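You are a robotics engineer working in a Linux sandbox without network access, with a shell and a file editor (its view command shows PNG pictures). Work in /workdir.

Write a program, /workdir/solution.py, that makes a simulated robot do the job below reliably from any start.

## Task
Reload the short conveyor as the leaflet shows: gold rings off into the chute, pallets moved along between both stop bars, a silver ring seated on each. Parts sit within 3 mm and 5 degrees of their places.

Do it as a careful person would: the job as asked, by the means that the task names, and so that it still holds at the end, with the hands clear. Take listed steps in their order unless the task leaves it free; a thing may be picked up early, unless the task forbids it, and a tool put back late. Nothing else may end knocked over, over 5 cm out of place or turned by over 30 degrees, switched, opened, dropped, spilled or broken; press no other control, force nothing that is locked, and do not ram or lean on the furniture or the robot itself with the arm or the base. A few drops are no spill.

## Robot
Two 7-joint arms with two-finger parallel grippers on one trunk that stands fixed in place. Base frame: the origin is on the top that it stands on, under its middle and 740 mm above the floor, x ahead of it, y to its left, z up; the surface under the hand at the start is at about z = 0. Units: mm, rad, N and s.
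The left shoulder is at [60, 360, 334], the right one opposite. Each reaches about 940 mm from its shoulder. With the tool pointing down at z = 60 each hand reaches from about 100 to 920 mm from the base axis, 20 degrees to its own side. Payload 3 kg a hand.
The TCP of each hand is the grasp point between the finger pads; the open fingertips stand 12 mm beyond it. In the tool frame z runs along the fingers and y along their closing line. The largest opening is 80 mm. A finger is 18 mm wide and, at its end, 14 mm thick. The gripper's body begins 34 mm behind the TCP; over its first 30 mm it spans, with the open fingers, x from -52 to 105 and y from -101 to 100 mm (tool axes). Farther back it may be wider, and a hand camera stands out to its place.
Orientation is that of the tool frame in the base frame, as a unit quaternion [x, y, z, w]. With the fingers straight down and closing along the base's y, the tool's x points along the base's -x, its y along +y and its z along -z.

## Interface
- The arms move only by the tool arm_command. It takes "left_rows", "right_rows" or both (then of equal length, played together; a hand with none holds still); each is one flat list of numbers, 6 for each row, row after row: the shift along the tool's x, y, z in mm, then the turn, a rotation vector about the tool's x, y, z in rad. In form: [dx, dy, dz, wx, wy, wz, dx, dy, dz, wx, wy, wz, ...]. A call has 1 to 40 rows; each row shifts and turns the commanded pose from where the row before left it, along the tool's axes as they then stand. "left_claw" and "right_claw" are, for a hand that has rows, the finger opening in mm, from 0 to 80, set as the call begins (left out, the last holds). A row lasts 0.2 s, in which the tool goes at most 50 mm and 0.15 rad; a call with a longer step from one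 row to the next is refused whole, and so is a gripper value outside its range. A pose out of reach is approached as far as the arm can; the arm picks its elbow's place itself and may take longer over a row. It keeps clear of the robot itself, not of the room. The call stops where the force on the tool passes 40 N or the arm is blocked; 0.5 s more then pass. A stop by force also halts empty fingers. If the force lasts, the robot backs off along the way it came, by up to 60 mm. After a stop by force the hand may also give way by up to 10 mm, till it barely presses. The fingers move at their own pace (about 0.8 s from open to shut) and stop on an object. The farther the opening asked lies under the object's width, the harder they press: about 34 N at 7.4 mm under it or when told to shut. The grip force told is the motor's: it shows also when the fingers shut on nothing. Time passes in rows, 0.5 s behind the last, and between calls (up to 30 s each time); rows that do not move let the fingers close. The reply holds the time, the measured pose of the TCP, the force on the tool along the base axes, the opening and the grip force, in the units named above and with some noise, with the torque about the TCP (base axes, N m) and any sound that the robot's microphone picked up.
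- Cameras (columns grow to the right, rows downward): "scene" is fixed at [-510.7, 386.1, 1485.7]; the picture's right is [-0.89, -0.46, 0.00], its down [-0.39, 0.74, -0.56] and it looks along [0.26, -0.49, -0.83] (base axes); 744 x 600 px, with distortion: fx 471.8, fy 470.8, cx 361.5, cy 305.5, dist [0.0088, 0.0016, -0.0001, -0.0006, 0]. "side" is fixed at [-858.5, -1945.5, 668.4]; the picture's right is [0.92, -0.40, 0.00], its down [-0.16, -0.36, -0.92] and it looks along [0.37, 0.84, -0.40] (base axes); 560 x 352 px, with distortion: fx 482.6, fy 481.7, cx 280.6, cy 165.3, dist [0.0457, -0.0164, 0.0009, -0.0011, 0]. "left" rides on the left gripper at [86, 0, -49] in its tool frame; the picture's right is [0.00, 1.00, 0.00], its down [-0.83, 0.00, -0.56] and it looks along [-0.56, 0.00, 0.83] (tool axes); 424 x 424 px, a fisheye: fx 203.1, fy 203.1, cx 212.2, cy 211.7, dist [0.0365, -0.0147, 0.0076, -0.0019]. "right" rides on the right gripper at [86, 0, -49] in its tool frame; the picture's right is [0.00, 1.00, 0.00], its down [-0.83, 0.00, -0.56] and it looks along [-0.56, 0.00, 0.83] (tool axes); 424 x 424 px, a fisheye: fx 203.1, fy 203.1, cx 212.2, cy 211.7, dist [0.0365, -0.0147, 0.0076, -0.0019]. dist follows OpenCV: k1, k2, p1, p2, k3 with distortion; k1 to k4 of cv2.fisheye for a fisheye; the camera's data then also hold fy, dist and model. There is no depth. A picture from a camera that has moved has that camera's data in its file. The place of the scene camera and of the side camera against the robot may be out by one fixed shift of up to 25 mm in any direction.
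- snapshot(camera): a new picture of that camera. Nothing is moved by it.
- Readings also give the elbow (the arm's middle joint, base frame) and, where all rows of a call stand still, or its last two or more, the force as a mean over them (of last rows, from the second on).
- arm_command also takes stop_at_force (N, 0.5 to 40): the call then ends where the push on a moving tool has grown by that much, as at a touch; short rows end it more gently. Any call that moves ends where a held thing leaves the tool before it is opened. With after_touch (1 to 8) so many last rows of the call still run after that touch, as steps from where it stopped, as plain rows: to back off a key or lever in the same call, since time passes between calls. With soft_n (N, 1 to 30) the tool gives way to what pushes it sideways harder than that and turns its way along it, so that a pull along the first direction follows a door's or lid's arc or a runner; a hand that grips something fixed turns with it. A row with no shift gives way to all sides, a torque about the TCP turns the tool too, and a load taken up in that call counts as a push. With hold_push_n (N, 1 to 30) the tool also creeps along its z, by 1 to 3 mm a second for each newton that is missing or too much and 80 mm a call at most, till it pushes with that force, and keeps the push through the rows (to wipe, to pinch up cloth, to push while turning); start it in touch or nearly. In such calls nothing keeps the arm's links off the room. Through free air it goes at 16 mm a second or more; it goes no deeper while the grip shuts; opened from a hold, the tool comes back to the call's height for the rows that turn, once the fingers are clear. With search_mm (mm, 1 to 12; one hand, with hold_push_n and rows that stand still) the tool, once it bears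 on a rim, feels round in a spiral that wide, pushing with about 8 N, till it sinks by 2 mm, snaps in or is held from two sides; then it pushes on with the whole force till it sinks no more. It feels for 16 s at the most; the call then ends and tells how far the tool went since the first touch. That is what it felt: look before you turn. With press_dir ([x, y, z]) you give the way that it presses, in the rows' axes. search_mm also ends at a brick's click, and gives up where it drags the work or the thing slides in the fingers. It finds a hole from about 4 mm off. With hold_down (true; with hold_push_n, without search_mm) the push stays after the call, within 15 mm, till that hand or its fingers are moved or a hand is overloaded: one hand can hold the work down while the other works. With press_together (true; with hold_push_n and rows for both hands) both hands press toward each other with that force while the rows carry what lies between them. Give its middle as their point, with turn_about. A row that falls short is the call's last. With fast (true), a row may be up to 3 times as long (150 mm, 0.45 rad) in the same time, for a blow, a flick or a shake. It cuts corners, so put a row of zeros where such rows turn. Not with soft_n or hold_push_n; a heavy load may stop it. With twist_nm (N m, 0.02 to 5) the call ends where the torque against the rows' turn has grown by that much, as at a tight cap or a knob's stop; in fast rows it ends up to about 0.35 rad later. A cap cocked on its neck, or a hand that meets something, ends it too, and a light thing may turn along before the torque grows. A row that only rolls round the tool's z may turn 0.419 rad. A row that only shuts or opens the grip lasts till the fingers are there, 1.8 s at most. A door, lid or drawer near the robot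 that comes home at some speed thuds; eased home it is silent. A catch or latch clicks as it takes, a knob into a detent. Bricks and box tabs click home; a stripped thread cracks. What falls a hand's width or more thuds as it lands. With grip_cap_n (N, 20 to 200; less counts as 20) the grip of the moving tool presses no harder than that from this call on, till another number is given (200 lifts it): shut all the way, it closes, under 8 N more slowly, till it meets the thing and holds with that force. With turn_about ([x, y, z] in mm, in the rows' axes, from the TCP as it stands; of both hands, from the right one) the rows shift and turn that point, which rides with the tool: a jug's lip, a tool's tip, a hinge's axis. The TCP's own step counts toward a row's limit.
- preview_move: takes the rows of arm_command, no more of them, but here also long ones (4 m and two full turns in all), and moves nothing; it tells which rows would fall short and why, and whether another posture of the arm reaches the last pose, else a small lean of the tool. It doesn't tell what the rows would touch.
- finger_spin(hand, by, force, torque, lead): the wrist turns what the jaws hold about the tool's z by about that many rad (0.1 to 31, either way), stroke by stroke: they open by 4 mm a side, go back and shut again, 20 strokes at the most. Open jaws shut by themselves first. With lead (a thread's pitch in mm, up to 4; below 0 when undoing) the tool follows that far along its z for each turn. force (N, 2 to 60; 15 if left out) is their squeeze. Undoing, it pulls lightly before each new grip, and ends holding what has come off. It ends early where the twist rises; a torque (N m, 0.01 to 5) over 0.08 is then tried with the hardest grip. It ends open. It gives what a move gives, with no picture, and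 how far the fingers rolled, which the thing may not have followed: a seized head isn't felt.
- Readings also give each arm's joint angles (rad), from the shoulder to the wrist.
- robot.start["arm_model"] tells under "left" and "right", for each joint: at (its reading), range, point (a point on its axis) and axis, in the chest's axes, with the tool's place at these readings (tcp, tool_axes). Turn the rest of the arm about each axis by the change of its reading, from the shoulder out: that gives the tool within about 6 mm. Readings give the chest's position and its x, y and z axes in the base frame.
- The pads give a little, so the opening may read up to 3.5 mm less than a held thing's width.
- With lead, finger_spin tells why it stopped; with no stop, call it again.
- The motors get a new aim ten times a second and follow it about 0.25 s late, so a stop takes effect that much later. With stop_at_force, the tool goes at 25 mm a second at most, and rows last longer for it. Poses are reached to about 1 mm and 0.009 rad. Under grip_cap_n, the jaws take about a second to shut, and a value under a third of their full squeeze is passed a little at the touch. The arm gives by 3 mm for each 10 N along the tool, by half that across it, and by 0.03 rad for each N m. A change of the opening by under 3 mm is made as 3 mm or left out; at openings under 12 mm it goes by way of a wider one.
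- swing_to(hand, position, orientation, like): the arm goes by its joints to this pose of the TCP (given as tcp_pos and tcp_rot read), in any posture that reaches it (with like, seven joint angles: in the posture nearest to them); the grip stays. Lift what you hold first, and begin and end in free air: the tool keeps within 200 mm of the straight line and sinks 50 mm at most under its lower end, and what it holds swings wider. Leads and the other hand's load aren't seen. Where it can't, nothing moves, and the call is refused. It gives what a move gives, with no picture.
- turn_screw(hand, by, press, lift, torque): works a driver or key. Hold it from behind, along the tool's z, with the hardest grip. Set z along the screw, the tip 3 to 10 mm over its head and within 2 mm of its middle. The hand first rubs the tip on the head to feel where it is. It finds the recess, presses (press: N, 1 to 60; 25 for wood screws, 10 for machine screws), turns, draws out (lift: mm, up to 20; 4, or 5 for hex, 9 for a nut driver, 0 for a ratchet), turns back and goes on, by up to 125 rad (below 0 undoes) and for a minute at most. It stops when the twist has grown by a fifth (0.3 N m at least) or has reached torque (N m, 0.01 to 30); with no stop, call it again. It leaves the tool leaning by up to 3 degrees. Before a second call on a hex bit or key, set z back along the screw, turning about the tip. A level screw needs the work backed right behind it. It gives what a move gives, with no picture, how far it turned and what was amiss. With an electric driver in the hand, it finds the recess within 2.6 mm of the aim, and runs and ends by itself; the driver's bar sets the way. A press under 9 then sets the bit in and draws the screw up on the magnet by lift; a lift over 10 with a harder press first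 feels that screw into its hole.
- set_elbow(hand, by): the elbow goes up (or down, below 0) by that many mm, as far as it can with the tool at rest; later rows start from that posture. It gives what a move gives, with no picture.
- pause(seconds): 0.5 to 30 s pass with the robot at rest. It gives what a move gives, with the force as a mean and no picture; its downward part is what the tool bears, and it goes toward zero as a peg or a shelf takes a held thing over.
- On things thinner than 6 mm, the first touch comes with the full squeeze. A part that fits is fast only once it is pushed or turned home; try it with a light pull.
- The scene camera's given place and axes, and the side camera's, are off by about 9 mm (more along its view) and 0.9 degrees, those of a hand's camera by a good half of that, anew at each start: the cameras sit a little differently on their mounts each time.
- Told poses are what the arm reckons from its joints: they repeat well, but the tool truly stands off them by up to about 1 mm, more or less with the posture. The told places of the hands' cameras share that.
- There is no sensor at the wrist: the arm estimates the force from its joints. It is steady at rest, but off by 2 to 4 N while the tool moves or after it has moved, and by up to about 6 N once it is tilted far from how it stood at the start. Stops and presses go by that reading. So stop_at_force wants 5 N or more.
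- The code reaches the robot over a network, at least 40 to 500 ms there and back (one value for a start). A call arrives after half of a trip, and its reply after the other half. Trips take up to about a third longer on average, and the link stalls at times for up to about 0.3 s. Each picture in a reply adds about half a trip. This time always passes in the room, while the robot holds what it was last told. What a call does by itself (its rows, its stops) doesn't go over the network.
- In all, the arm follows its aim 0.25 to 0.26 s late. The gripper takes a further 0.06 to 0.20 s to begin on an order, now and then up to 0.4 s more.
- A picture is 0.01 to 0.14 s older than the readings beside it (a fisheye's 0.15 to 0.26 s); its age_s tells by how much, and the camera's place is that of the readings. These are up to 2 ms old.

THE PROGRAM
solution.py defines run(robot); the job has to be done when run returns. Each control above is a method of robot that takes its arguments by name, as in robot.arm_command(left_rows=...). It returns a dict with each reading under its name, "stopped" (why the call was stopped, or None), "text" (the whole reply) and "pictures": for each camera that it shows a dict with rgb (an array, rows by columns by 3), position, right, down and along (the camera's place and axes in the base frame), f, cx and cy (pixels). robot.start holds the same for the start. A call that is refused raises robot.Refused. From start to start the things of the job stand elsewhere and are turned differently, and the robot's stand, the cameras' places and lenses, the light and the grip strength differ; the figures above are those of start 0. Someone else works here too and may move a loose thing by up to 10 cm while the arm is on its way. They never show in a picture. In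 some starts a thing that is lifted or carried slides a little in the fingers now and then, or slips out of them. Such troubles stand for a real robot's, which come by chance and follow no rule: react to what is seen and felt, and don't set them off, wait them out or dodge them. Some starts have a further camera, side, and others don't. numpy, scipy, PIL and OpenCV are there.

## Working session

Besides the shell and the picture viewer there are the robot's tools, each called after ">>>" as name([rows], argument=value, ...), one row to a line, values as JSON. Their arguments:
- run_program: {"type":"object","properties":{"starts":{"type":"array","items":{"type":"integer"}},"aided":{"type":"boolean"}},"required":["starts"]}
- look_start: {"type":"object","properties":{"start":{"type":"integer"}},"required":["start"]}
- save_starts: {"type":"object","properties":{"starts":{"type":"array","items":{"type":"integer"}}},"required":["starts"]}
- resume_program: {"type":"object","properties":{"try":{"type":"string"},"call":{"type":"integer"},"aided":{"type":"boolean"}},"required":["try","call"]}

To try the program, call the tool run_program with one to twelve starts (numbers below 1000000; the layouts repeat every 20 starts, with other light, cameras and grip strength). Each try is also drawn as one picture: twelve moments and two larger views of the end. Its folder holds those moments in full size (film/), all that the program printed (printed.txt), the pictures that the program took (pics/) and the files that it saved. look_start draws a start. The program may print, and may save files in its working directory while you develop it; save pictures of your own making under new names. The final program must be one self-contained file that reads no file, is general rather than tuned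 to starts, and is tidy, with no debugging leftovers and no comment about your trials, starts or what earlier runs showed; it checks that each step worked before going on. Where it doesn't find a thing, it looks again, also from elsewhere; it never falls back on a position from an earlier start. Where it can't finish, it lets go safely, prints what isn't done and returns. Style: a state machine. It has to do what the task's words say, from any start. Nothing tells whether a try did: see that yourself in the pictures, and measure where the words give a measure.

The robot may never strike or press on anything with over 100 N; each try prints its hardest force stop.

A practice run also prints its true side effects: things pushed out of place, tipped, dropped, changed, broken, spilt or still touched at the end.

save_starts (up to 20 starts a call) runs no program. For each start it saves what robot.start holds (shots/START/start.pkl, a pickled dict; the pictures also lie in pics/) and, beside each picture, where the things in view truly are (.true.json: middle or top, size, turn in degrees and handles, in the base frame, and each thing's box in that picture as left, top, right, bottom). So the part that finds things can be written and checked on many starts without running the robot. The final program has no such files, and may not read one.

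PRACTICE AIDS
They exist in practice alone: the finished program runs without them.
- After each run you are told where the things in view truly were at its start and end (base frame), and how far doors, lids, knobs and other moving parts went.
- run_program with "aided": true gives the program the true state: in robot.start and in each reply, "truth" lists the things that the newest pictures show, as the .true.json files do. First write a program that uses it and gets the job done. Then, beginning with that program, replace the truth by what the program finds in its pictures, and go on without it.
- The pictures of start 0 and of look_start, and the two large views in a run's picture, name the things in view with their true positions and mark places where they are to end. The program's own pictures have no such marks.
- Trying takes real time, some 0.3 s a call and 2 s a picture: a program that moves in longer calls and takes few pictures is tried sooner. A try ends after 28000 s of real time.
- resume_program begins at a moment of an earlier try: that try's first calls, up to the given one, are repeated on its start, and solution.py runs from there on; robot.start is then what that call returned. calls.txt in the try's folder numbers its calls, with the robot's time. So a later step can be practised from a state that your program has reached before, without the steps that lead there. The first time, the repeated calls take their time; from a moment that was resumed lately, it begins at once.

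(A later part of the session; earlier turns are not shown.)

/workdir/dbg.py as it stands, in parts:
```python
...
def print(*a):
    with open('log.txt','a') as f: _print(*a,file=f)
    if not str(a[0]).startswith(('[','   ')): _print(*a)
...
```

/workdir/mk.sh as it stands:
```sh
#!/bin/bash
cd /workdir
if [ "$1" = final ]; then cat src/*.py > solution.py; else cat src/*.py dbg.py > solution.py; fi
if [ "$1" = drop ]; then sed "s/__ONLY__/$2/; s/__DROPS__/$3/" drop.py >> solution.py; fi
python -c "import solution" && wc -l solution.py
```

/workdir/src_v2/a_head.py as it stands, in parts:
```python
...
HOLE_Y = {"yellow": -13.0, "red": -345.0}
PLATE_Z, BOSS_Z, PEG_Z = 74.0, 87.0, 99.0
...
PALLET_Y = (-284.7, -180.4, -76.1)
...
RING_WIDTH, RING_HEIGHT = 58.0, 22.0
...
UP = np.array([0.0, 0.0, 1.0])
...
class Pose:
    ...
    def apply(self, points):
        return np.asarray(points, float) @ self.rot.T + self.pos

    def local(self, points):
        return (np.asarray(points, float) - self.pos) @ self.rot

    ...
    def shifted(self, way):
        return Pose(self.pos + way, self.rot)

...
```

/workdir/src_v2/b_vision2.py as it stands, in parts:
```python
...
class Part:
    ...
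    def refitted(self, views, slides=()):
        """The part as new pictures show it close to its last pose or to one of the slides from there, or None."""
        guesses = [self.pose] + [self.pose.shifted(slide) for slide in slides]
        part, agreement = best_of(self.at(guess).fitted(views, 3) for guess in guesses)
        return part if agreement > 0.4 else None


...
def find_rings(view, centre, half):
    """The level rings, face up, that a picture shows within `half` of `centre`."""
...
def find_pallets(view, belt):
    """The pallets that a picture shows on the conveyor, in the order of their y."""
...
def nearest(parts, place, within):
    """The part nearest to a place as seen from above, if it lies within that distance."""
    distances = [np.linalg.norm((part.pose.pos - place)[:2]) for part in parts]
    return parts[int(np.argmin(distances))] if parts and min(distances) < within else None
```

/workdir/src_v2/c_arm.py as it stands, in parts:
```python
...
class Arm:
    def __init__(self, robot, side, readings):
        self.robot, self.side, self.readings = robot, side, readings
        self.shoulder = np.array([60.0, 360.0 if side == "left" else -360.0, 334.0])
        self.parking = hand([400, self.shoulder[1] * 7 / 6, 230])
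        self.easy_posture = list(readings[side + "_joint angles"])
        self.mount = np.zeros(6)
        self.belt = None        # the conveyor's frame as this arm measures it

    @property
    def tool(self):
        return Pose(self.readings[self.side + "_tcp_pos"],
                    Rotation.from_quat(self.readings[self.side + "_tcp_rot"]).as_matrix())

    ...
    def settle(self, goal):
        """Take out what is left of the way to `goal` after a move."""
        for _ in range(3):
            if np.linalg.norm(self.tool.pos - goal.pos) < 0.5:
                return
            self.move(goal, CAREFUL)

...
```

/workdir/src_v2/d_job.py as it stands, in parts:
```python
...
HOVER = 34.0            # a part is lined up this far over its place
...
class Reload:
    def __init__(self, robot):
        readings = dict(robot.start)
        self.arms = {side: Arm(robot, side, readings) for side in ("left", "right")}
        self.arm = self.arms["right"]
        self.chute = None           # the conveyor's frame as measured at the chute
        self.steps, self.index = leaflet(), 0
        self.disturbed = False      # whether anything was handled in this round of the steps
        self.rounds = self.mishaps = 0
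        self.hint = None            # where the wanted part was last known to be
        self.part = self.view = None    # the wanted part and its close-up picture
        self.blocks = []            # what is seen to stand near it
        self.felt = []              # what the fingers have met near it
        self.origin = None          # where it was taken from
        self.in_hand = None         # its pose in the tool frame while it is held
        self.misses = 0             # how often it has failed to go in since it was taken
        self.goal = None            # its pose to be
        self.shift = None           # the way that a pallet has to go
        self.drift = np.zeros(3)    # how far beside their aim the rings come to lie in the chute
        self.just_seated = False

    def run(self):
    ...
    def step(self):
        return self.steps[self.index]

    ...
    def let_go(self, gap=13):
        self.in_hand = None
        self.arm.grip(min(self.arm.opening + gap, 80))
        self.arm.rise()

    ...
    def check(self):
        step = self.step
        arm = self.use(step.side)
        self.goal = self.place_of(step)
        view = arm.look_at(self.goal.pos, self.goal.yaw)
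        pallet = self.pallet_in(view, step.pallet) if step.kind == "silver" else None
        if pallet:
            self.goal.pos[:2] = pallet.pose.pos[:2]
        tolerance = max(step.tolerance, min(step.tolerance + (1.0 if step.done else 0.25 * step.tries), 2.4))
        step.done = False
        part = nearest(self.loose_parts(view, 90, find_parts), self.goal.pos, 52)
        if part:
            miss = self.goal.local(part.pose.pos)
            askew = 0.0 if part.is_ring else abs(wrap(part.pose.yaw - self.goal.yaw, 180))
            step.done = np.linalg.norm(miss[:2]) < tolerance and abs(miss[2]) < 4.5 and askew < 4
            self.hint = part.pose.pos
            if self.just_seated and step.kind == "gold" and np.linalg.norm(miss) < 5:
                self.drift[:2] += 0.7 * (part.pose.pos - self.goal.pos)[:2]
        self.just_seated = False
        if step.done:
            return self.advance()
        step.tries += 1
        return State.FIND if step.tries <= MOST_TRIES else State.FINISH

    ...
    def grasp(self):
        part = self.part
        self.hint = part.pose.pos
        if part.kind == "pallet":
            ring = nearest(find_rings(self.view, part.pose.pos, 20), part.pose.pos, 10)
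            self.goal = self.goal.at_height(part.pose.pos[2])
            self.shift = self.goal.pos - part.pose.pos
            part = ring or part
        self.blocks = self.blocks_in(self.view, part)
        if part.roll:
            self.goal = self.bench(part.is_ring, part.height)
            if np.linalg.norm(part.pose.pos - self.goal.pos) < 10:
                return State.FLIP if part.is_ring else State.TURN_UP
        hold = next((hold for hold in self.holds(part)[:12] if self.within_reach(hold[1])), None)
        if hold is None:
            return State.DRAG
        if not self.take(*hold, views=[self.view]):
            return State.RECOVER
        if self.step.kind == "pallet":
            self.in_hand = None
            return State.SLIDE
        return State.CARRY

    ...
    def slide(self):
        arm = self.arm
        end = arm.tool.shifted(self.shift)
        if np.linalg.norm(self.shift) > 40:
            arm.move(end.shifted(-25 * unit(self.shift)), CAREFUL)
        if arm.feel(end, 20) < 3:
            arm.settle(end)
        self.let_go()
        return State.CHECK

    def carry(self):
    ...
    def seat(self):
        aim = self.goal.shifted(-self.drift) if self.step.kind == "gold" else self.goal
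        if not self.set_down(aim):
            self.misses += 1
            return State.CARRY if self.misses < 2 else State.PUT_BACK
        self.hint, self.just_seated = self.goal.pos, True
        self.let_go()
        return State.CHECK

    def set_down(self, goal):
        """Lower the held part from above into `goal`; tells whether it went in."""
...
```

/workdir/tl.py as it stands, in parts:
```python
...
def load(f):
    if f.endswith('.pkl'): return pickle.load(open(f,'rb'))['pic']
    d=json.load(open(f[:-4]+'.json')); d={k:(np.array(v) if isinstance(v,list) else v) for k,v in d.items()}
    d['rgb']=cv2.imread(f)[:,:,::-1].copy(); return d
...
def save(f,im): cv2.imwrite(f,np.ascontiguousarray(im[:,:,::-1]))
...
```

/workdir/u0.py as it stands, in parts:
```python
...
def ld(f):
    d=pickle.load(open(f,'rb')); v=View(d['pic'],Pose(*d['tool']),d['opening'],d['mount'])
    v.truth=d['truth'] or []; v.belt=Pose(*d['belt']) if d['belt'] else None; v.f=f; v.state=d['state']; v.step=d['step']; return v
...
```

```bash
cd /workdir && for d in runs/026_* runs/027_*; do echo "${d#runs/}: $(grep -E 'check ([3-9]|1[01]) ->' $d/log.txt | grep miss | sed 's/  */ /g' | sed -E 's/.*check ([0-9]+) -> ([A-Z]+) L[0-9]+ miss \[ ?([^ ]+) ([^ ]+) .*/\1\2(\3,\4)/' | grep -v '^[348]CHECK' | sed 's/CHECK//; s/FINISH//; s/FIND/F/' | tr '\n' ' ')"; done
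```

```text
026_start101: 5F(-0.7,4.) 5(-0.2,-0.5) 6F(-0.5,3.9) 6(0.1,-0.4) 7F(0.8,4.5) 7(0.2,-0.7) 9(-0.4,-0.4) 10(-0.7,-0.5) 11(-0.4,-0.4) 5(0.2,-0.5) 6(0.4,-0.6) 7(0.5,-0.8) 9(-0.5,-0.4) 10(-0.6,-0.3) 11(-0.6,-0.3) 
026_start102: 5F(0.6,4.5) 5(-0.1,0.) 6F(0.,4.2) 6(0.4,-0.3) 7F(0.1,5.6) 7(0.3,-0.6) 9(-0.7,-0.2) 10(-0.8,-0.) 11(-0.7,-0.) 5(-0.2,-0.5) 6(1.8,-0.5) 7(0.4,-0.7) 9(-0.7,-0.3) 10(-0.9,0.1) 11(-0.6,0.1) 
026_start107: 5F(0.5,4.6) 5(0.1,0.7) 6F(0.,6.5) 6F(0.9,2.) 6(0.3,1.3) 7F(0.2,8.6) 7F(-0.4,1.3) 7(0.,1.5) 9(-0.6,0.1) 10(-0.4,0.1) 11(-0.4,0.2) 5(0.1,1.9) 6F(0.6,2.7) 6(-0.3,1.3) 7F(0.5,3.9) 7(0.2,0.3) 9(-0.6,0.2) 10(-0.7,-0.1) 11(-0.4,-0.1) 5(0.3,0.9) 6(-0.4,0.7) 7(0.1,0.4) 9(-0.7,0.2) 10(-0.6,-0.1) 11(-0.6,-0.1) 
026_start110: 5F(1.8,5.2) 5(-0.3,-0.4) 6F(1.1,4.8) 6(0.,-0.3) 7F(0.2,4.8) 7(-0.2,-1.1) 9(-0.9,0.) 10(-0.9,-0.2) 11(-0.8,-0.1) 5(-0.1,-0.4) 6(-0.3,-0.8) 7(0.4,-0.7) 9(-0.9,-0.1) 10(-0.9,-0.2) 11(-0.8,0.1) 
026_start115: 5F(0.,3.5) 5(0.3,1.1) 6F(-0.1,4.9) 6(0.1,0.8) 7F(0.2,5.4) 7(-0.2,1.2) 9(-0.8,0.1) 10(-0.8,-0.) 11(-0.8,0.3) 5(0.4,0.7) 6(0.8,0.6) 7(0.,0.9) 9(-0.8,0.1) 10(-0.8,0.1) 11(-0.8,0.4) 
026_start117: 5F(1.1,5.1) 5(0.3,0.8) 6F(0.5,5.6) 6(-0.3,-0.5) 7F(-0.1,5.2) 7(-0.2,0.9) 9(-0.6,0.) 10(-0.7,-0.2) 11(-0.6,-0.1) 5(0.1,-0.1) 6(0.3,0.2) 7(0.3,1.8) 9(-0.5,0.) 10(-0.8,-0.2) 11(-0.6,-0.) 
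026_start118: 5F(-1.2,4.1) 5(-0.1,-0.6) 6F(-0.4,4.1) 6(0.1,-0.5) 7F(0.2,4.2) 7(0.3,-0.7) 9(-0.5,-0.4) 10(-0.7,-0.6) 11(-0.7,-0.3) 5(0.5,-0.5) 6(0.3,-0.7) 7(0.4,-1.) 9(-0.6,-0.5) 10(-0.6,-0.4) 11(-0.7,-0.4) 
026_start119: 5F(0.4,4.4) 5(0.,-0.5) 6F(0.6,4.3) 6(1.1,-0.6) 7F(-0.7,4.5) 7(0.2,-0.4) 9(-0.7,-0.1) 10(-0.6,-0.3) 11(-0.3,-0.1) 5(0.3,-0.7) 6F(2.3,-1.) 6(0.5,-0.8) 7(0.8,-1.1) 9(-0.6,-0.1) 10(-0.6,0.) 11(-0.4,-0.2) 5(0.3,-0.8) 6(0.2,-1.) 7(1.,-1.3) 9(-0.5,-0.1) 10(-0.9,0.1) 11(-0.3,-0.1) 
027_start200: 5F(-1.1,4.9) 5(-0.3,-0.5) 6F(-1.1,4.3) 6(0.4,-0.7) 7F(0.2,4.4) 7(0.5,-0.4) 9(-0.7,-0.3) 10(-0.6,-0.2) 11(-0.8,0.1) 5(-0.1,-0.4) 6(1.,-0.8) 7(1.6,-0.9) 9(-0.8,-0.3) 10(-0.5,-0.2) 11(-0.9,0.1) 
027_start203: 5F(-1.1,6.5) 5F(1.6,0.4) 5(-0.1,0.4) 6F(-0.1,6.2) 6(-0.2,1.) 7F(-0.1,7.9) 7(-0.,0.6) 9(-0.7,-0.1) 10(-0.4,-0.) 11(-0.7,0.) 5(0.3,0.6) 6F(1.8,1.1) 6(0.3,0.3) 7(0.4,1.4) 9(-0.7,-0.1) 10(-0.9,-0.3) 11(-0.7,0.1) 5(0.,0.3) 6(0.1,0.3) 7(0.3,1.3) 9(-0.5,-0.1) 10(-0.9,-0.2) 11(-0.7,0.1) 
027_start204: 5F(0.1,5.3) 5(0.1,1.1) 6F(0.1,7.8) 6(-0.2,1.1) 7F(0.5,9.7) 7(-0.1,0.9) 9(-0.5,-0.2) 10(-0.6,-0.3) 11(-0.7,-0.2) 5F(0.8,2.2) 5(0.5,1.) 6F(1.,2.4) 6(0.,0.2) 7F(0.4,3.) 7(-0.2,1.4) 9(-0.3,-0.5) 10(-0.6,-0.5) 11(-0.4,-0.5) 5(0.5,0.6) 6(0.5,0.3) 7(-0.2,1.5) 9(-0.4,-0.4) 10(-0.6,-0.5) 11(-0.4,-0.4) 
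027_start205: 5F(-1.1,3.4) 5(0.1,0.2) 6F(-0.8,3.7) 6(-0.2,-0.2) 7F(1.3,3.4) 7(0.1,0.8) 9(-0.6,-0.1) 10(-0.4,-0.4) 11(-0.3,-0.1) 5(0.4,0.5) 6(1.,0.) 7F(2.,0.6) 7(-0.3,0.5) 9(-0.5,-0.) 10(-0.5,-0.4) 11(-0.6,-0.3) 5(0.5,0.3) 6(0.9,0.1) 7(-0.2,0.9) 9(-0.5,-0.1) 10(-0.3,-0.4) 11(-0.6,-0.3) 
027_start206: 5F(-0.9,4.9) 5(-0.2,-0.3) 6F(-0.4,4.5) 6(-0.7,-0.6) 5(-0.2,-0.3) 6(-0.4,-0.7) 7F(0.5,5.8) 7(-0.1,-0.2) 9(-0.8,-0.2) 10(-0.8,-0.1) 11(-0.8,-0.) 5(0.5,-0.4) 6(-0.6,-0.5) 7(-0.1,-0.8) 9(-0.8,-0.2) 10(-0.8,-0.1) 11(-0.8,0.1) 
027_start208: 5F(-0.2,4.8) 5(-0.2,0.5) 6F(0.3,4.8) 6(-0.1,0.4) 7F(0.4,5.1) 7(-0.4,1.1) 9(-0.7,0.1) 10(-0.5,0.) 11(-0.7,0.2) 5(0.9,1.7) 6F(0.6,2.7) 6(0.1,1.2) 7F(-0.1,3.) 7(-0.1,0.6) 9(-0.6,-0.) 10(-0.7,-0.3) 11(-0.5,-0.2) 5(0.8,1.4) 6(0.1,1.) 7(-0.4,0.8) 9(-0.7,0.1) 10(-0.7,-0.2) 11(-0.5,-0.4) 
027_start209: 5F(-0.6,3.7) 5(0.1,-0.2) 6F(-0.7,3.3) 6(-0.2,-0.7) 7F(-0.,4.2) 7(0.7,-0.9) 9(-0.7,-0.) 10(-0.6,-0.2) 11(-0.4,-0.2) 5(-0.3,-0.6) 6(-0.1,-0.8) 7(0.7,-1.3) 9(-0.6,0.1) 10(-0.6,-0.1) 11(-0.4,-0.1) 
027_start211: 5F(-0.4,5.5) 5(0.3,-0.4) 6F(0.2,5.2) 6(-0.2,-0.2) 7F(-0.5,5.1) 7(-0.4,0.6) 9(-0.6,0.) 10(-0.7,-0.1) 11(-0.5,0.1) 5(0.1,-0.) 6(-0.2,-0.3) 7(-1.4,0.4) 9(-0.6,0.1) 10(-0.6,-0.1) 11(-0.6,0.2) 
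027_start212: 5F(1.3,4.9) 5(0.3,-0.4) 6F(1.,4.7) 6(0.4,-1.) 7F(0.1,4.5) 7(-0.2,-0.5) 9(-0.6,-0.3) 10(-0.7,-0.2) 11(-0.6,-0.3) 5(0.3,-0.8) 6(1.1,-0.9) 7(0.,-1.4) 9(-0.6,-0.3) 10(-0.7,-0.3) 11(-0.6,-0.3) 
027_start213: 5F(2.1,5.6) 5(-0.2,-0.2) 6F(1.8,5.6) 6(-0.1,0.6) 7F(1.3,5.8) 7(0.3,0.9) 9(-0.7,-0.) 10(-0.6,0.) 11(-0.7,0.1) 5(-0.2,-0.) 6(-0.,1.4) 7(0.3,1.6) 9(-0.7,-0.) 10(-0.6,0.1) 11(-0.6,0.1) 
027_start214: 5F(-1.3,4.4) 5(-0.1,0.2) 6F(-0.9,5.2) 6(0.3,-0.2) 7F(0.1,5.8) 7(0.5,0.3) 9(-0.7,0.) 10(-0.5,0.1) 11(-0.7,0.1) 5(0.8,0.2) 6(1.1,0.4) 7(0.2,0.3) 9(-0.7,0.2) 10(-0.5,-0.) 11(-0.7,0.1) 
027_start216: 5F(0.5,5.2) 5(-0.2,0.3) 6F(0.1,5.) 6(0.2,-0.4) 7F(0.3,4.9) 7(0.1,-0.8) 9(-0.7,0.1) 10(-0.7,-0.1) 11(-0.6,-0.) 5(0.,-0.5) 6(0.9,-0.9) 7(0.2,-1.1) 9(-0.8,0.1) 10(-0.5,-0.1) 11(-0.5,-0.) 
```

```bash
cd /workdir && cat u0.py; ls runs/027_start204 | grep look | tail -50 | tr '\n' ' '; grep -A40 "check 9 -> FIND" runs/027_start204/log.txt | sed 's/  */ /g' | head -30
```

```text
import pickle,glob,sys,time
exec(''.join(open(f).read() for f in sorted(glob.glob('/workdir/src/*.py'))))
from tl import save,tile,up
np.set_printoptions(linewidth=220,precision=1,suppress=True)
def ld(f):
    d=pickle.load(open(f,'rb')); v=View(d['pic'],Pose(*d['tool']),d['opening'],d['mount'])
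    v.truth=d['truth'] or []; v.belt=Pose(*d['belt']) if d['belt'] else None; v.f=f; v.state=d['state']; v.step=d['step']; return v
def look(run,n): return ld(glob.glob(f'/workdir/runs/{run}/look_{int(n):03d}_*.pkl')[0])
def true(v,name): return [t for t in v.truth if name in t['name']]
def stats(tag,E):
    E=np.array(E); print(f'{tag:22s} n={len(E)} mean',E.mean(0).round(2),'sd',E.std(0).round(2),'min',E.min(0),'max',E.max(0))
def draw(v,parts,k=1.5):
    im=up(v.picture['rgb'],k)
    for p in parts:
        pts,_=p.outline.placed(p.pose,v)
        for q in (v.project(pts)+.5)*k-.5: cv2.circle(im,(int(round(q[0])),int(round(q[1]))),0,(0,255,255),-1)
    return np.ascontiguousarray(im[::-1,::-1])
look_086_right_find.pkl look_087_right_find.pkl look_088_right_find.pkl look_089_right_find.pkl look_090_right_grasp.pkl look_091_right_carry.pkl look_092_right_seat.pkl look_093_right_check.pkl look_094_right_check.pkl look_095_right_find.pkl look_096_right_find.pkl look_097_right_find.pkl look_098_right_find.pkl look_099_right_grasp.pkl look_100_right_carry.pkl look_101_right_seat.pkl look_102_right_check.pkl look_103_left_check.pkl look_104_left_check.pkl look_105_left_check.pkl look_106_right_check.pkl look_107_left_check.pkl look_108_right_check.pkl look_109_right_find.pkl look_110_right_grasp.pkl look_111_right_check.pkl look_112_right_check.pkl look_113_right_find.pkl look_114_right_grasp.pkl look_115_right_check.pkl look_116_right_check.pkl look_117_right_find.pkl look_118_right_grasp.pkl look_119_right_check.pkl look_120_right_check.pkl look_121_right_check.pkl look_122_right_check.pkl look_123_right_check.pkl look_124_left_check.pkl look_125_left_check.pkl look_126_left_check.pkl look_127_right_check.pkl look_128_left_check.pkl look_129_right_check.pkl look_130_right_check.pkl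 look_131_right_check.pkl look_132_right_check.pkl look_133_right_check.pkl look_134_right_check.pkl look_135_right_check.pkl [430] check 9 -> FIND L76 
[433] find 9 -> GRASP L80 silver [ 135.1 -253.2 25.2] tilt 0 yaw -1 roll 0 
[448] grasp 9 -> CARRY L81 silver [ 134.8 -253. 24.8] tilt 0 yaw -1 roll 0 tcp-top [0.2 0.3 0.3] w 57.5
 held moved [0. 0. 0.1] tilt 0.3 over goal [80.3 0.4 24.5] w 57.5
[458] carry 9 -> SEAT L82 
 held moved [0. 0. 0.] tilt 0.0 over goal [ 0.2 0.3 34.4] w 57.5
 feel 8 left [ 0.2 -0.1 1.3] F [0.7, -2.6, 0.5] stop
[466] seat 9 -> CHECK L83 
[477] check 9 -> CHECK L84 miss [-0.5 -0.2 -0.3] tilt 0.0 
[479] check 10 -> FIND L85 
[482] find 10 -> GRASP L89 silver [ 126.7 -163.7 25.1] tilt 0 yaw 0 roll 0 
[498] grasp 10 -> CARRY L90 silver [ 126.5 -163.4 24.2] tilt 0 yaw 0 roll 0 tcp-top [0.4 0.4 2. ] w 57.2
 held moved [0. 0. 0.8] tilt 0.0 over goal [80.6 0.5 24.7] w 57.2
[513] carry 10 -> SEAT L91 
 held moved [0. 0. 0.3] tilt 0.0 over goal [ 0.2 0.3 34.4] w 57.2
 feel 8 left [ 0.2 -0.3 1.3] F [0.1, -3.5, -0.8] stop
[520] seat 10 -> CHECK L92 
[529] check 10 -> CHECK L93 miss [-0.6 -0.3 -0.4] tilt 0.0 
[531] check 11 -> FIND L94 
[534] find 11 -> GRASP L98 silver [ 143.3 -342.7 25. ] tilt 0 yaw -1 roll 0 
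[549] grasp 11 -> CARRY L99 silver [ 143.1 -342.6 24.1] tilt 0 yaw -1 roll 0 tcp-top [ 0.2 -0.2 2. ] w 57.5
 held moved [0. 0. 1.4] tilt 0.3 over goal [80.7 -1. 25.7] w 57.5
[563] carry 11 -> SEAT L100 
 held moved [ 0. 0. -0.1] tilt 0.0 over goal [-0.1 0.6 33.8] w 57.5
 feel 8 left [-0.1 0.4 1.6] F [1.1, -2.6, -0.3] stop
[573] seat 11 -> CHECK L101 
[583] check 11 -> CHECK L102 miss [-0.7 -0.2 -0.9] tilt 0.0 
[586] check 0 -> CHECK L103 miss [-0.2 1. -0.3] tilt 0.0 
[595] check 1 -> CHECK L104 miss [ 0.2 -0.5 -0.7] tilt 0.0 
[598] check 2 -> CHECK L105 miss [-1. -0.1 -1.4] tilt 0.0 
```

```bash
cd /workdir && cat > w1.py <<'EOF'
exec(open('u0.py').read())
np.set_printoptions(precision=2)
rows=[]
for run in sorted(glob.glob('runs/02[67]_*')):
    V=[ld(f) for f in sorted(glob.glob(run+'/look_*_right_*.pkl'))]
    for i,v in enumerate(V):
        if v.state=='carry' and v.step>=9 and V[i+1].state=='seat' and V[i+2].state=='check':
            k=v.step-9; belt=v.belt; place=belt.apply([0,PALLET_Y[k],0])
            pal=lambda w:nearest(find_pallets(w,belt),place,30)
            c0=[w for w in V[:i] if w.state=='check' and w.step==v.step][-1]
            P0,Pc,Ph,P1=[pal(w) for w in (c0,v,V[i+1],V[i+2])]
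            h=V[i+1]
            g=Part('silver',Pose(np.r_[Pc.pose.pos[:2],BOSS_Z+RING_HEIGHT+HOVER]))
            Rh=g.refitted([h],[-4*UP,-8*UP])
            R1=nearest(find_rings(V[i+2],place,40),place,20)
            f=lambda p:(p.pose.pos-P0.pose.pos)[:2] if p else np.array([np.nan]*2)
            row=np.r_[f(Pc),f(Ph),f(Rh),(h.tool.pos-P0.pose.pos)[1],f(P1),f(R1),belt.local(P0.pose.pos)[:2]-(0,PALLET_Y[k])]
            rows.append(row); print(run[5:],k,'Pc',f(Pc),'Ph',f(Ph),'Rh',f(Rh),'ty %.2f'%row[6],'P1',f(P1),'R1',f(R1),'P0',row[-2:])
np.save('v/w1.npy',rows)
EOF
time python w1.py
```

```text
026_start101 0 Pc [-0.07  0.21] Ph [nan nan] Rh [-0.87 -0.89] ty 0.41 P1 [ 0.05 -0.09] R1 [-0.4  -0.49] P0 [ 0.08 -0.34]
026_start101 2 Pc [-0.1  0.1] Ph [ 0.53 -0.04] Rh [-1.51 -0.91] ty -0.12 P1 [-0.02 -0.13] R1 [-0.38 -0.51] P0 [ 0.44 -0.81]
026_start102 0 Pc [-0.12  0.07] Ph [nan nan] Rh [-0.71 -0.03] ty 0.66 P1 [ 0.04 -0.19] R1 [-0.65 -0.4 ] P0 [-0.1  -0.28]
026_start102 1 Pc [0.06 0.27] Ph [nan nan] Rh [-0.99 -0.06] ty 0.64 P1 [1.4  0.51] R1 [0.57 0.48] P0 [ 0.36 -0.86]
026_start102 2 Pc [-0.24 -0.02] Ph [nan nan] Rh [-1.34  0.2 ] ty 0.66 P1 [ 0.3  -0.12] R1 [-0.39 -0.16] P0 [ 0.18 -0.57]
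026_start107 0 Pc [-0.25 -0.08] Ph [nan nan] Rh [-1.63  1.83] ty 0.10 P1 [0.11 1.12] R1 [-0.48  1.22] P0 [0.07 0.69]
026_start107 1 Pc [-0.23  0.04] Ph [nan nan] Rh [-1.43  1.95] ty 0.19 P1 [0.27 1.49] R1 [-0.18  1.63] P0 [0.04 1.4 ]
026_start107 2 Pc [-0.05  0.05] Ph [nan nan] Rh [-1.44  1.4 ] ty -0.05 P1 [0.68 0.95] R1 [0.28 1.14] P0 [-0.06  2.43]
026_start110 0 Pc [-0.04 -0.08] Ph [ 0.27 -0.14] Rh [-1.18 -0.4 ] ty -0.05 P1 [ 0.46 -0.14] R1 [-0.48 -0.13] P0 [-0.39 -0.29]
026_start110 1 Pc [-0.42  0.09] Ph [0.15 0.28] Rh [-1.17  0.12] ty 0.88 P1 [-0.36 -0.2 ] R1 [-1.24 -0.4 ] P0 [-0.18 -0.93]
026_start110 2 Pc [-0.21  0.32] Ph [0.18 0.25] Rh [-1.39  0.14] ty 0.43 P1 [0.43 0.21] R1 [-0.35  0.13] P0 [-0.2  -1.18]
026_start115 0 Pc [-0.4  -0.18] Ph [nan nan] Rh [-1.35  0.79] ty 0.40 P1 [-0.13  0.11] R1 [-0.96  0.17] P0 [0.38 0.58]
026_start115 1 Pc [-0.02  0.11] Ph [nan nan] Rh [-0.58  0.68] ty 0.41 P1 [ 0.8  -0.05] R1 [-0.03 -0.06] P0 [0.12 0.48]
026_start115 2 Pc [0.26 0.02] Ph [nan nan] Rh [-1.57  0.24] ty -0.12 P1 [0.43 0.63] R1 [-0.38  0.91] P0 [-0.52  0.31]
026_start117 0 Pc [-0.15 -0.11] Ph [nan nan] Rh [-1.04 -0.02] ty -0.44 P1 [0.26 0.58] R1 [-0.34  0.62] P0 [-0.06 -0.6 ]
026_start117 1 Pc [ 0.03 -0.26] Ph [nan nan] Rh [-0.71  0.15] ty -0.05 P1 [0.65 0.35] R1 [-0.08  0.13] P0 [-0.45 -0.29]
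026_start117 2 Pc [ 0.04 -0.  ] Ph [nan nan] Rh [-1.    0.76] ty 0.25 P1 [0.52 0.7 ] R1 [-0.1   0.62] P0 [-0.19  1.01]
026_start118 0 Pc [-0.09  0.11] Ph [nan nan] Rh [-1.17 -0.71] ty 0.19 P1 [0.34 0.19] R1 [-0.2  -0.18] P0 [ 0.21 -0.66]
026_start118 1 Pc [0.06 0.03] Ph [ 0.25 -0.03] Rh [-0.53 -0.5 ] ty 0.57 P1 [ 0.27 -0.24] R1 [-0.43 -0.82] P0 [-0.   -0.64]
026_start118 2 Pc [-0.12 -0.11] Ph [0.61 0.07] Rh [-1.16 -0.58] ty -0.04 P1 [ 0.67 -0.13] R1 [-0.04 -0.45] P0 [-0.   -0.73]
026_start119 1 Pc [-0.19  0.07] Ph [0.14 0.08] Rh [-0.9   0.16] ty 0.44 P1 [ 1.43 -0.09] R1 [ 0.82 -0.37] P0 [ 1.04 -0.79]
026_start119 2 Pc [-0.23  0.07] Ph [-0.12  0.01] Rh [-0.63 -0.28] ty -0.21 P1 [ 0.44 -0.02] R1 [ 0.12 -0.12] P0 [ 0.3  -1.05]
027_start200 0 Pc [-0.52  0.  ] Ph [nan nan] Rh [-1.86 -0.51] ty 0.14 P1 [-0.51 -0.03] R1 [-1.18 -0.33] P0 [ 0.22 -0.52]
027_start200 1 Pc [-0.2  0.3] Ph [nan nan] Rh [-1.87  0.14] ty 0.57 P1 [0.52 0.05] R1 [-0.04 -0.19] P0 [ 0.49 -0.85]
027_start200 2 Pc [-0.21  0.22] Ph [nan nan] Rh [-1.3  -0.12] ty 0.54 P1 [1.03 0.36] R1 [0.2  0.44] P0 [ 0.57 -1.12]
027_start203 0 Pc [-0.1   0.01] Ph [nan nan] Rh [-0.9   0.22] ty -0.02 P1 [ 0.3 -0.1] R1 [-0.37 -0.21] P0 [-0.08  0.48]
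027_start203 1 Pc [0.15 0.27] Ph [0.47 0.4 ] Rh [0.71 0.7 ] ty -0.01 P1 [2.27 0.74] R1 [1.82 0.71] P0 [-0.5   0.28]
027_start203 2 Pc [-0.29  0.16] Ph [ 0.02 -0.14] Rh [-1.22  0.3 ] ty 0.00 P1 [0.21 0.5 ] R1 [-0.52  0.5 ] P0 [0.28 0.76]
027_start204 0 Pc [-0.08  0.08] Ph [nan nan] Rh [-0.76  0.78] ty 0.37 P1 [0.62 0.69] R1 [0.14 0.53] P0 [0.09 1.18]
027_start204 1 Pc [-0.22 -0.13] Ph [ 0.03 -0.23] Rh [-0.63  0.88] ty 0.19 P1 [0.86 0.35] R1 [0.26 0.08] P0 [0.1  1.66]
027_start204 2 Pc [-0.07 -0.29] Ph [ 0.32 -0.32] Rh [-1.36  0.97] ty 0.27 P1 [0.31 0.97] R1 [-0.36  0.73] P0 [-0.1   1.88]
027_start205 0 Pc [-0.06  0.03] Ph [nan nan] Rh [-1.21  0.59] ty 0.19 P1 [0.3  0.11] R1 [-0.31  0.05] P0 [0.11 0.1 ]
027_start205 1 Pc [-0.25  0.33] Ph [-0.03  0.14] Rh [-1.02  0.66] ty 0.19 P1 [0.87 0.1 ] R1 [ 0.51 -0.28] P0 [-0.07 -0.19]
027_start205 2 Pc [0.01 0.01] Ph [0.34 0.04] Rh [-0.2   1.07] ty 0.28 P1 [2.06 0.42] R1 [1.73 0.29] P0 [-0.15 -0.18]
027_start206 0 Pc [-0.09 -0.24] Ph [nan nan] Rh [-0.85 -1.02] ty -0.47 P1 [ 0.71 -0.15] R1 [-0.07 -0.37] P0 [-0.35 -0.34]
027_start206 1 Pc [ 0.03 -0.03] Ph [ 0.23 -0.02] Rh [-1.44 -0.16] ty 0.51 P1 [ 0.31 -0.04] R1 [-0.47 -0.13] P0 [-0.73 -0.62]
027_start206 2 Pc [-0.07  0.03] Ph [0.02 0.03] Rh [-0.91 -0.33] ty -0.03 P1 [-0.27 -0.14] R1 [-1.11 -0.15] P0 [ 0.07 -0.98]
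027_start208 0 Pc [-0.1   0.13] Ph [nan nan] Rh [-0.47  0.06] ty -0.27 P1 [1.04 1.38] R1 [0.34 1.47] P0 [-0.21  0.38]
027_start208 1 Pc [-0.1   0.12] Ph [0.18 0.29] Rh [-0.96  0.56] ty -0.13 P1 [0.69 1.19] R1 [0.16 1.24] P0 [-0.07  1.44]
027_start208 2 Pc [0.03 0.01] Ph [ 0.52 -0.11] Rh [-1.34  0.81] ty 0.35 P1 [0.35 0.3 ] R1 [-0.32  0.5 ] P0 [-0.33  2.26]
027_start209 0 Pc [-0.08  0.09] Ph [ 0.05 -0.23] Rh [-0.02 -1.55] ty -0.49 P1 [-0.03 -0.06] R1 [-0.77 -0.08] P0 [ 0.04 -0.41]
027_start209 1 Pc [ 0.1  -0.01] Ph [ 0.14 -0.05] Rh [-0.65 -0.97] ty -0.07 P1 [0.28 0.09] R1 [-0.36 -0.13] P0 [-0.41 -0.93]
027_start209 2 Pc [-0.22 -0.17] Ph [ 0.14 -0.25] Rh [-1.11 -1.53] ty -0.49 P1 [ 0.24 -0.12] R1 [-0.14 -0.31] P0 [ 0.53 -1.11]
027_start211 0 Pc [-0.16 -0.05] Ph [0.16 0.12] Rh [-2.49  0.87] ty 0.42 P1 [-0.34  0.04] R1 [-0.92  0.06] P0 [ 0.14 -0.44]
027_start211 1 Pc [-0.16 -0.08] Ph [-0.24  0.26] Rh [-1.38  0.77] ty 0.19 P1 [-0.33 -0.18] R1 [-1.03 -0.24] P0 [-0.19 -0.31]
027_start211 2 Pc [-0.17  0.09] Ph [0.05 0.14] Rh [-1.99  0.49] ty -0.08 P1 [-0.96  0.29] R1 [-1.48  0.34] P0 [-0.3  -0.04]
027_start212 0 Pc [-0.08 -0.01] Ph [nan nan] Rh [-1.61 -1.24] ty -0.35 P1 [-0.02 -0.  ] R1 [-0.66 -0.3 ] P0 [ 0.33 -0.55]
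027_start212 1 Pc [ 0.27 -0.08] Ph [nan nan] Rh [-1.96 -0.62] ty 0.13 P1 [ 0.83 -0.04] R1 [ 0.15 -0.2 ] P0 [ 0.19 -1.02]
027_start212 2 Pc [-0.25  0.05] Ph [nan nan] Rh [-1.97 -0.77] ty 0.13 P1 [-0.01 -0.24] R1 [-0.56 -0.54] P0 [-0.02 -1.22]
027_start213 0 Pc [-0.2   0.17] Ph [nan nan] Rh [-1.17  0.63] ty 0.16 P1 [-0.19  0.01] R1 [-0.93 -0.03] P0 [-0.1  -0.25]
027_start213 1 Pc [0.07 0.12] Ph [nan nan] Rh [-1.45  0.61] ty 0.06 P1 [0.26 0.46] R1 [-0.38  0.51] P0 [-0.11  0.85]
027_start213 2 Pc [0.18 0.29] Ph [nan nan] Rh [-1.47  0.67] ty 0.03 P1 [-0.19  0.53] R1 [-0.9   0.66] P0 [0.12 0.99]
027_start214 0 Pc [-0.13  0.34] Ph [nan nan] Rh [-0.89  0.52] ty 0.46 P1 [0.98 0.58] R1 [0.32 0.59] P0 [-0.12 -0.48]
027_start214 1 Pc [-0.26 -0.14] Ph [ 0.11 -0.19] Rh [-1.21 -0.61] ty -0.45 P1 [0.52 0.23] R1 [0.03 0.33] P0 [0.52 0.13]
027_start214 2 Pc [-0.22  0.06] Ph [0.13 0.22] Rh [-1.25  0.57] ty 0.34 P1 [-0.43 -0.01] R1 [-1.15  0.11] P0 [0.35 0.34]
027_start216 0 Pc [-0.2  -0.03] Ph [nan nan] Rh [-1.16 -0.74] ty -0.06 P1 [ 0.23 -0.16] R1 [-0.43 -0.06] P0 [-0.2  -0.36]
027_start216 1 Pc [0.05 0.2 ] Ph [ 0.08 -0.09] Rh [-0.13 -1.26] ty -0.28 P1 [ 0.96 -0.41] R1 [ 0.28 -0.47] P0 [ 0.29 -0.64]
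027_start216 2 Pc [-0.02 -0.13] Ph [ 0.02 -0.18] Rh [-1.15 -0.53] ty -0.08 P1 [-0.05 -0.18] R1 [-0.66 -0.19] P0 [ 0.15 -0.74]
real	0m20.692s
user	0m18.682s
sys	0m0.773s
```

```bash
cd /workdir && grep -A7 "find 10 -> GRASP" runs/027_start203/log.txt | sed 's/  */ /g'; grep -A7 "find 11 -> GRASP" runs/027_start205/log.txt | sed 's/  */ /g'; grep -A7 "find 10 -> GRASP" runs/026_start102/log.txt | sed 's/  */ /g'; grep -A7 "find 10 -> GRASP" runs/026_start119/log.txt | sed 's/  */ /g'; python - <<'EOF'
import numpy as np
r=np.load('/workdir/v/w1.npy'); np.set_printoptions(precision=2,suppress=True)
print(np.nanmean(r,0)); print(np.nanstd(r,0))
for a,b,n in ((4,7,'x'),(5,8,'y')):
    print(n,np.corrcoef(r[:,a],r[:,b])[0,1],np.polyfit(r[:,a],r[:,b],1))
EOF
```

```text
[1055] find 10 -> GRASP L170 silver [ 111.8 -123.9 25. ] tilt 0 yaw 0 roll 0 
[1072] grasp 10 -> CARRY L171 silver [ 111.6 -123.7 24.9] tilt 0 yaw 0 roll 0 tcp-top [0.7 0.2 1.5] w 58.0
 held moved [0. 0. 1.] tilt 0.1 over goal [80.3 0.4 25. ] w 58.0
[1084] carry 10 -> SEAT L172 
 held moved [ 0. 0. -0.8] tilt 0.2 over goal [ 0.1 -0.3 33.2] w 57.8
 feel 8 left [ 0.2 -0.2 1.6] F [0.1, -2.6, -2.5] stop
[1092] seat 10 -> CHECK L173 
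[1104] check 10 -> CHECK L174 miss [-0.4 -0. -0.4] tilt 0.0 
[720] find 11 -> GRASP L96 silver [ 138.8 -350.9 25.3] tilt 0 yaw -0 roll 0 
[741] grasp 11 -> CARRY L97 silver [ 138.5 -350.9 24. ] tilt 0 yaw -0 roll 0 tcp-top [ 0.7 -0.1 2.7] w 56.6
 held moved [0. 0. 1.5] tilt 0.1 over goal [79.7 -0.5 25.3] w 56.6
[758] carry 11 -> SEAT L98 
 held moved [0. 0. 0.1] tilt 0.1 over goal [-0.1 0.3 33.7] w 56.6
 feel 8 left [0.5 0.2 1.7] F [-2.3, 1.3, -4.0] stop
[770] seat 11 -> CHECK L99 
[781] check 11 -> CHECK L100 miss [-0.3 -0.1 1.4] tilt 0.0 
[546] find 10 -> GRASP L91 silver [ 156.9 -206.7 25.1] tilt 0 yaw -0 roll 0 
[562] grasp 10 -> CARRY L92 silver [ 156.7 -206.7 24.2] tilt 0 yaw -0 roll 0 tcp-top [ 0.6 -0.6 1.9] w 56.7
 held moved [0. 0. 1.4] tilt 0.3 over goal [80.2 -0.4 25.3] w 56.7
[579] carry 10 -> SEAT L93 
 held moved [ 0. 0. -0.3] tilt 0.2 over goal [-0.5 0.4 33. ] w 56.7
 feel 8 left [0.2 0.8 1.7] F [1.6, -0.7, -4.5] stop
[588] seat 10 -> CHECK L94 
[597] check 10 -> CHECK L95 miss [-0.8 -0. -0.8] tilt 0.0 
[534] find 10 -> GRASP L94 silver [ 151.8 -221.8 24.2] tilt 0 yaw -0 roll 0 
[548] grasp 10 -> CARRY L95 silver [ 151.4 -221.8 24.8] tilt 0 yaw -0 roll 0 tcp-top [0.7 0.7 3. ] w 57.7
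 held moved [0. 0. 0.8] tilt 0.0 over goal [80.4 0.1 26. ] w 57.7
[563] carry 10 -> SEAT L96 
 held moved [ 0. 0. -0.3] tilt 0.0 over goal [-0.4 0.3 33.1] w 57.7
[571] seat 10 -> CHECK L97 
[581] check 10 -> CHECK L98 miss [-0.6 -0.3 0.4] tilt 0.0 
[583] check 11 -> FIND L99 
[-0.1   0.04  0.17  0.01 -1.12  0.09  0.13  0.39  0.22 -0.25  0.14  0.03
 -0.06]
[0.15 0.15 0.19 0.19 0.52 0.78 0.32 0.57 0.43 0.61 0.54 0.31 0.89]
x 0.5843925217884437 [0.64 1.1 ]
y 0.6322358408484997 [0.35 0.19]
```

```bash
cd /workdir && python - <<'EOF'
import re
p='src/d_job.py'; s=open(p).read()
def rep(a,b):
    global s
    assert s.count(a)==1,a
    s=s.replace(a,b)
rep('''        self.drift = np.zeros(3)    # how far beside their aim the rings come to lie in the chute
        self.just_seated = False
''','''        self.aim = None             # where a part has just been put
''')
rep('''            if self.just_seated and step.kind == "gold" and np.linalg.norm(miss) < 5:
                self.drift[:2] += 0.7 * (part.pose.pos - self.goal.pos)[:2]
        self.just_seated = False
''','''            if self.aim is not None and step.kind not in HOLE_Y and np.linalg.norm(part.pose.pos - self.aim) < 5:
                shares = (0.7, 0.7, 0) if step.kind == "gold" else (0, 0.7, 0)
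                arm.drift += (part.pose.pos - self.aim) * shares
        self.aim = None
''')
rep('''            self.shift = self.goal.pos - part.pose.pos
''','''            self.shift = self.goal.pos - self.arm.drift - part.pose.pos
''')
rep('''            arm.settle(end)
        self.let_go()
''','''            arm.settle(end)
            self.aim = self.goal.pos
        self.let_go()
''')
rep('''        aim = self.goal.shifted(-self.drift) if self.step.kind == "gold" else self.goal
        if not self.set_down(aim):
''','''        if not self.set_down(self.goal.shifted(-self.arm.drift)):
''')
rep('''        self.hint, self.just_seated = self.goal.pos, True
''','''        self.hint = self.aim = self.goal.pos
''')
open(p,'w').write(s)
p='src/c_arm.py'; s=open(p).read()
rep('''        self.belt = None        # the conveyor's frame as this arm measures it
''','''        self.belt = None            # the conveyor's frame as this arm measures it
        self.drift = np.zeros(3)    # how far beside their aim its parts are seen to come to lie
''')
open(p,'w').write(s)
EOF
grep -n "drift\|self.aim" src/*.py; ./mk.sh
```

```text
src/c_arm.py:44:        self.drift = np.zeros(3)    # how far beside their aim its parts are seen to come to lie
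src/d_job.py:82:        self.aim = None             # where a part has just been put
src/d_job.py:259:            if self.aim is not None and step.kind not in HOLE_Y and np.linalg.norm(part.pose.pos - self.aim) < 5:
src/d_job.py:261:                arm.drift += (part.pose.pos - self.aim) * shares
src/d_job.py:262:        self.aim = None
src/d_job.py:374:            self.shift = self.goal.pos - self.arm.drift - part.pose.pos
src/d_job.py:497:            self.aim = self.goal.pos
src/d_job.py:519:        if not self.set_down(self.goal.shifted(-self.arm.drift)):
src/d_job.py:522:        self.hint = self.aim = self.goal.pos
1535 solution.py
```

```bash
cd /workdir && python - <<'EOF'
p='src/d_job.py'; s=open(p).read()
a='''                arm.drift += (part.pose.pos - self.aim) * shares
'''
b='''                arm.drift = np.clip(arm.drift + (part.pose.pos - self.aim) * shares, -2, 2)
'''
assert a in s
open(p,'w').write(s.replace(a,b))
EOF
./mk.sh
cat > pl.sh <<'EOF'
#!/bin/bash
for d in /workdir/runs/$1_*; do echo "${d##*/}: $(grep -E 'check ([3-9]|1[01]) ->' $d/log.txt | grep miss | sed 's/  */ /g' | sed -E 's/.*check ([0-9]+) -> ([A-Z]+) L[0-9]+ miss \[ ?([^ ]+) ([^ ]+) .*/\1\2(\3,\4)/' | grep -v '^[3489]CHECK\|^1[01][CF]\(HECK\|INISH\)' | sed 's/CHECK//; s/FINISH//; s/FIND/F/' | tr '\n' ' ') presses $(grep -c 'press ' $d/log.txt)"; done
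EOF
chmod +x pl.sh
```

```text
1535 solution.py
```

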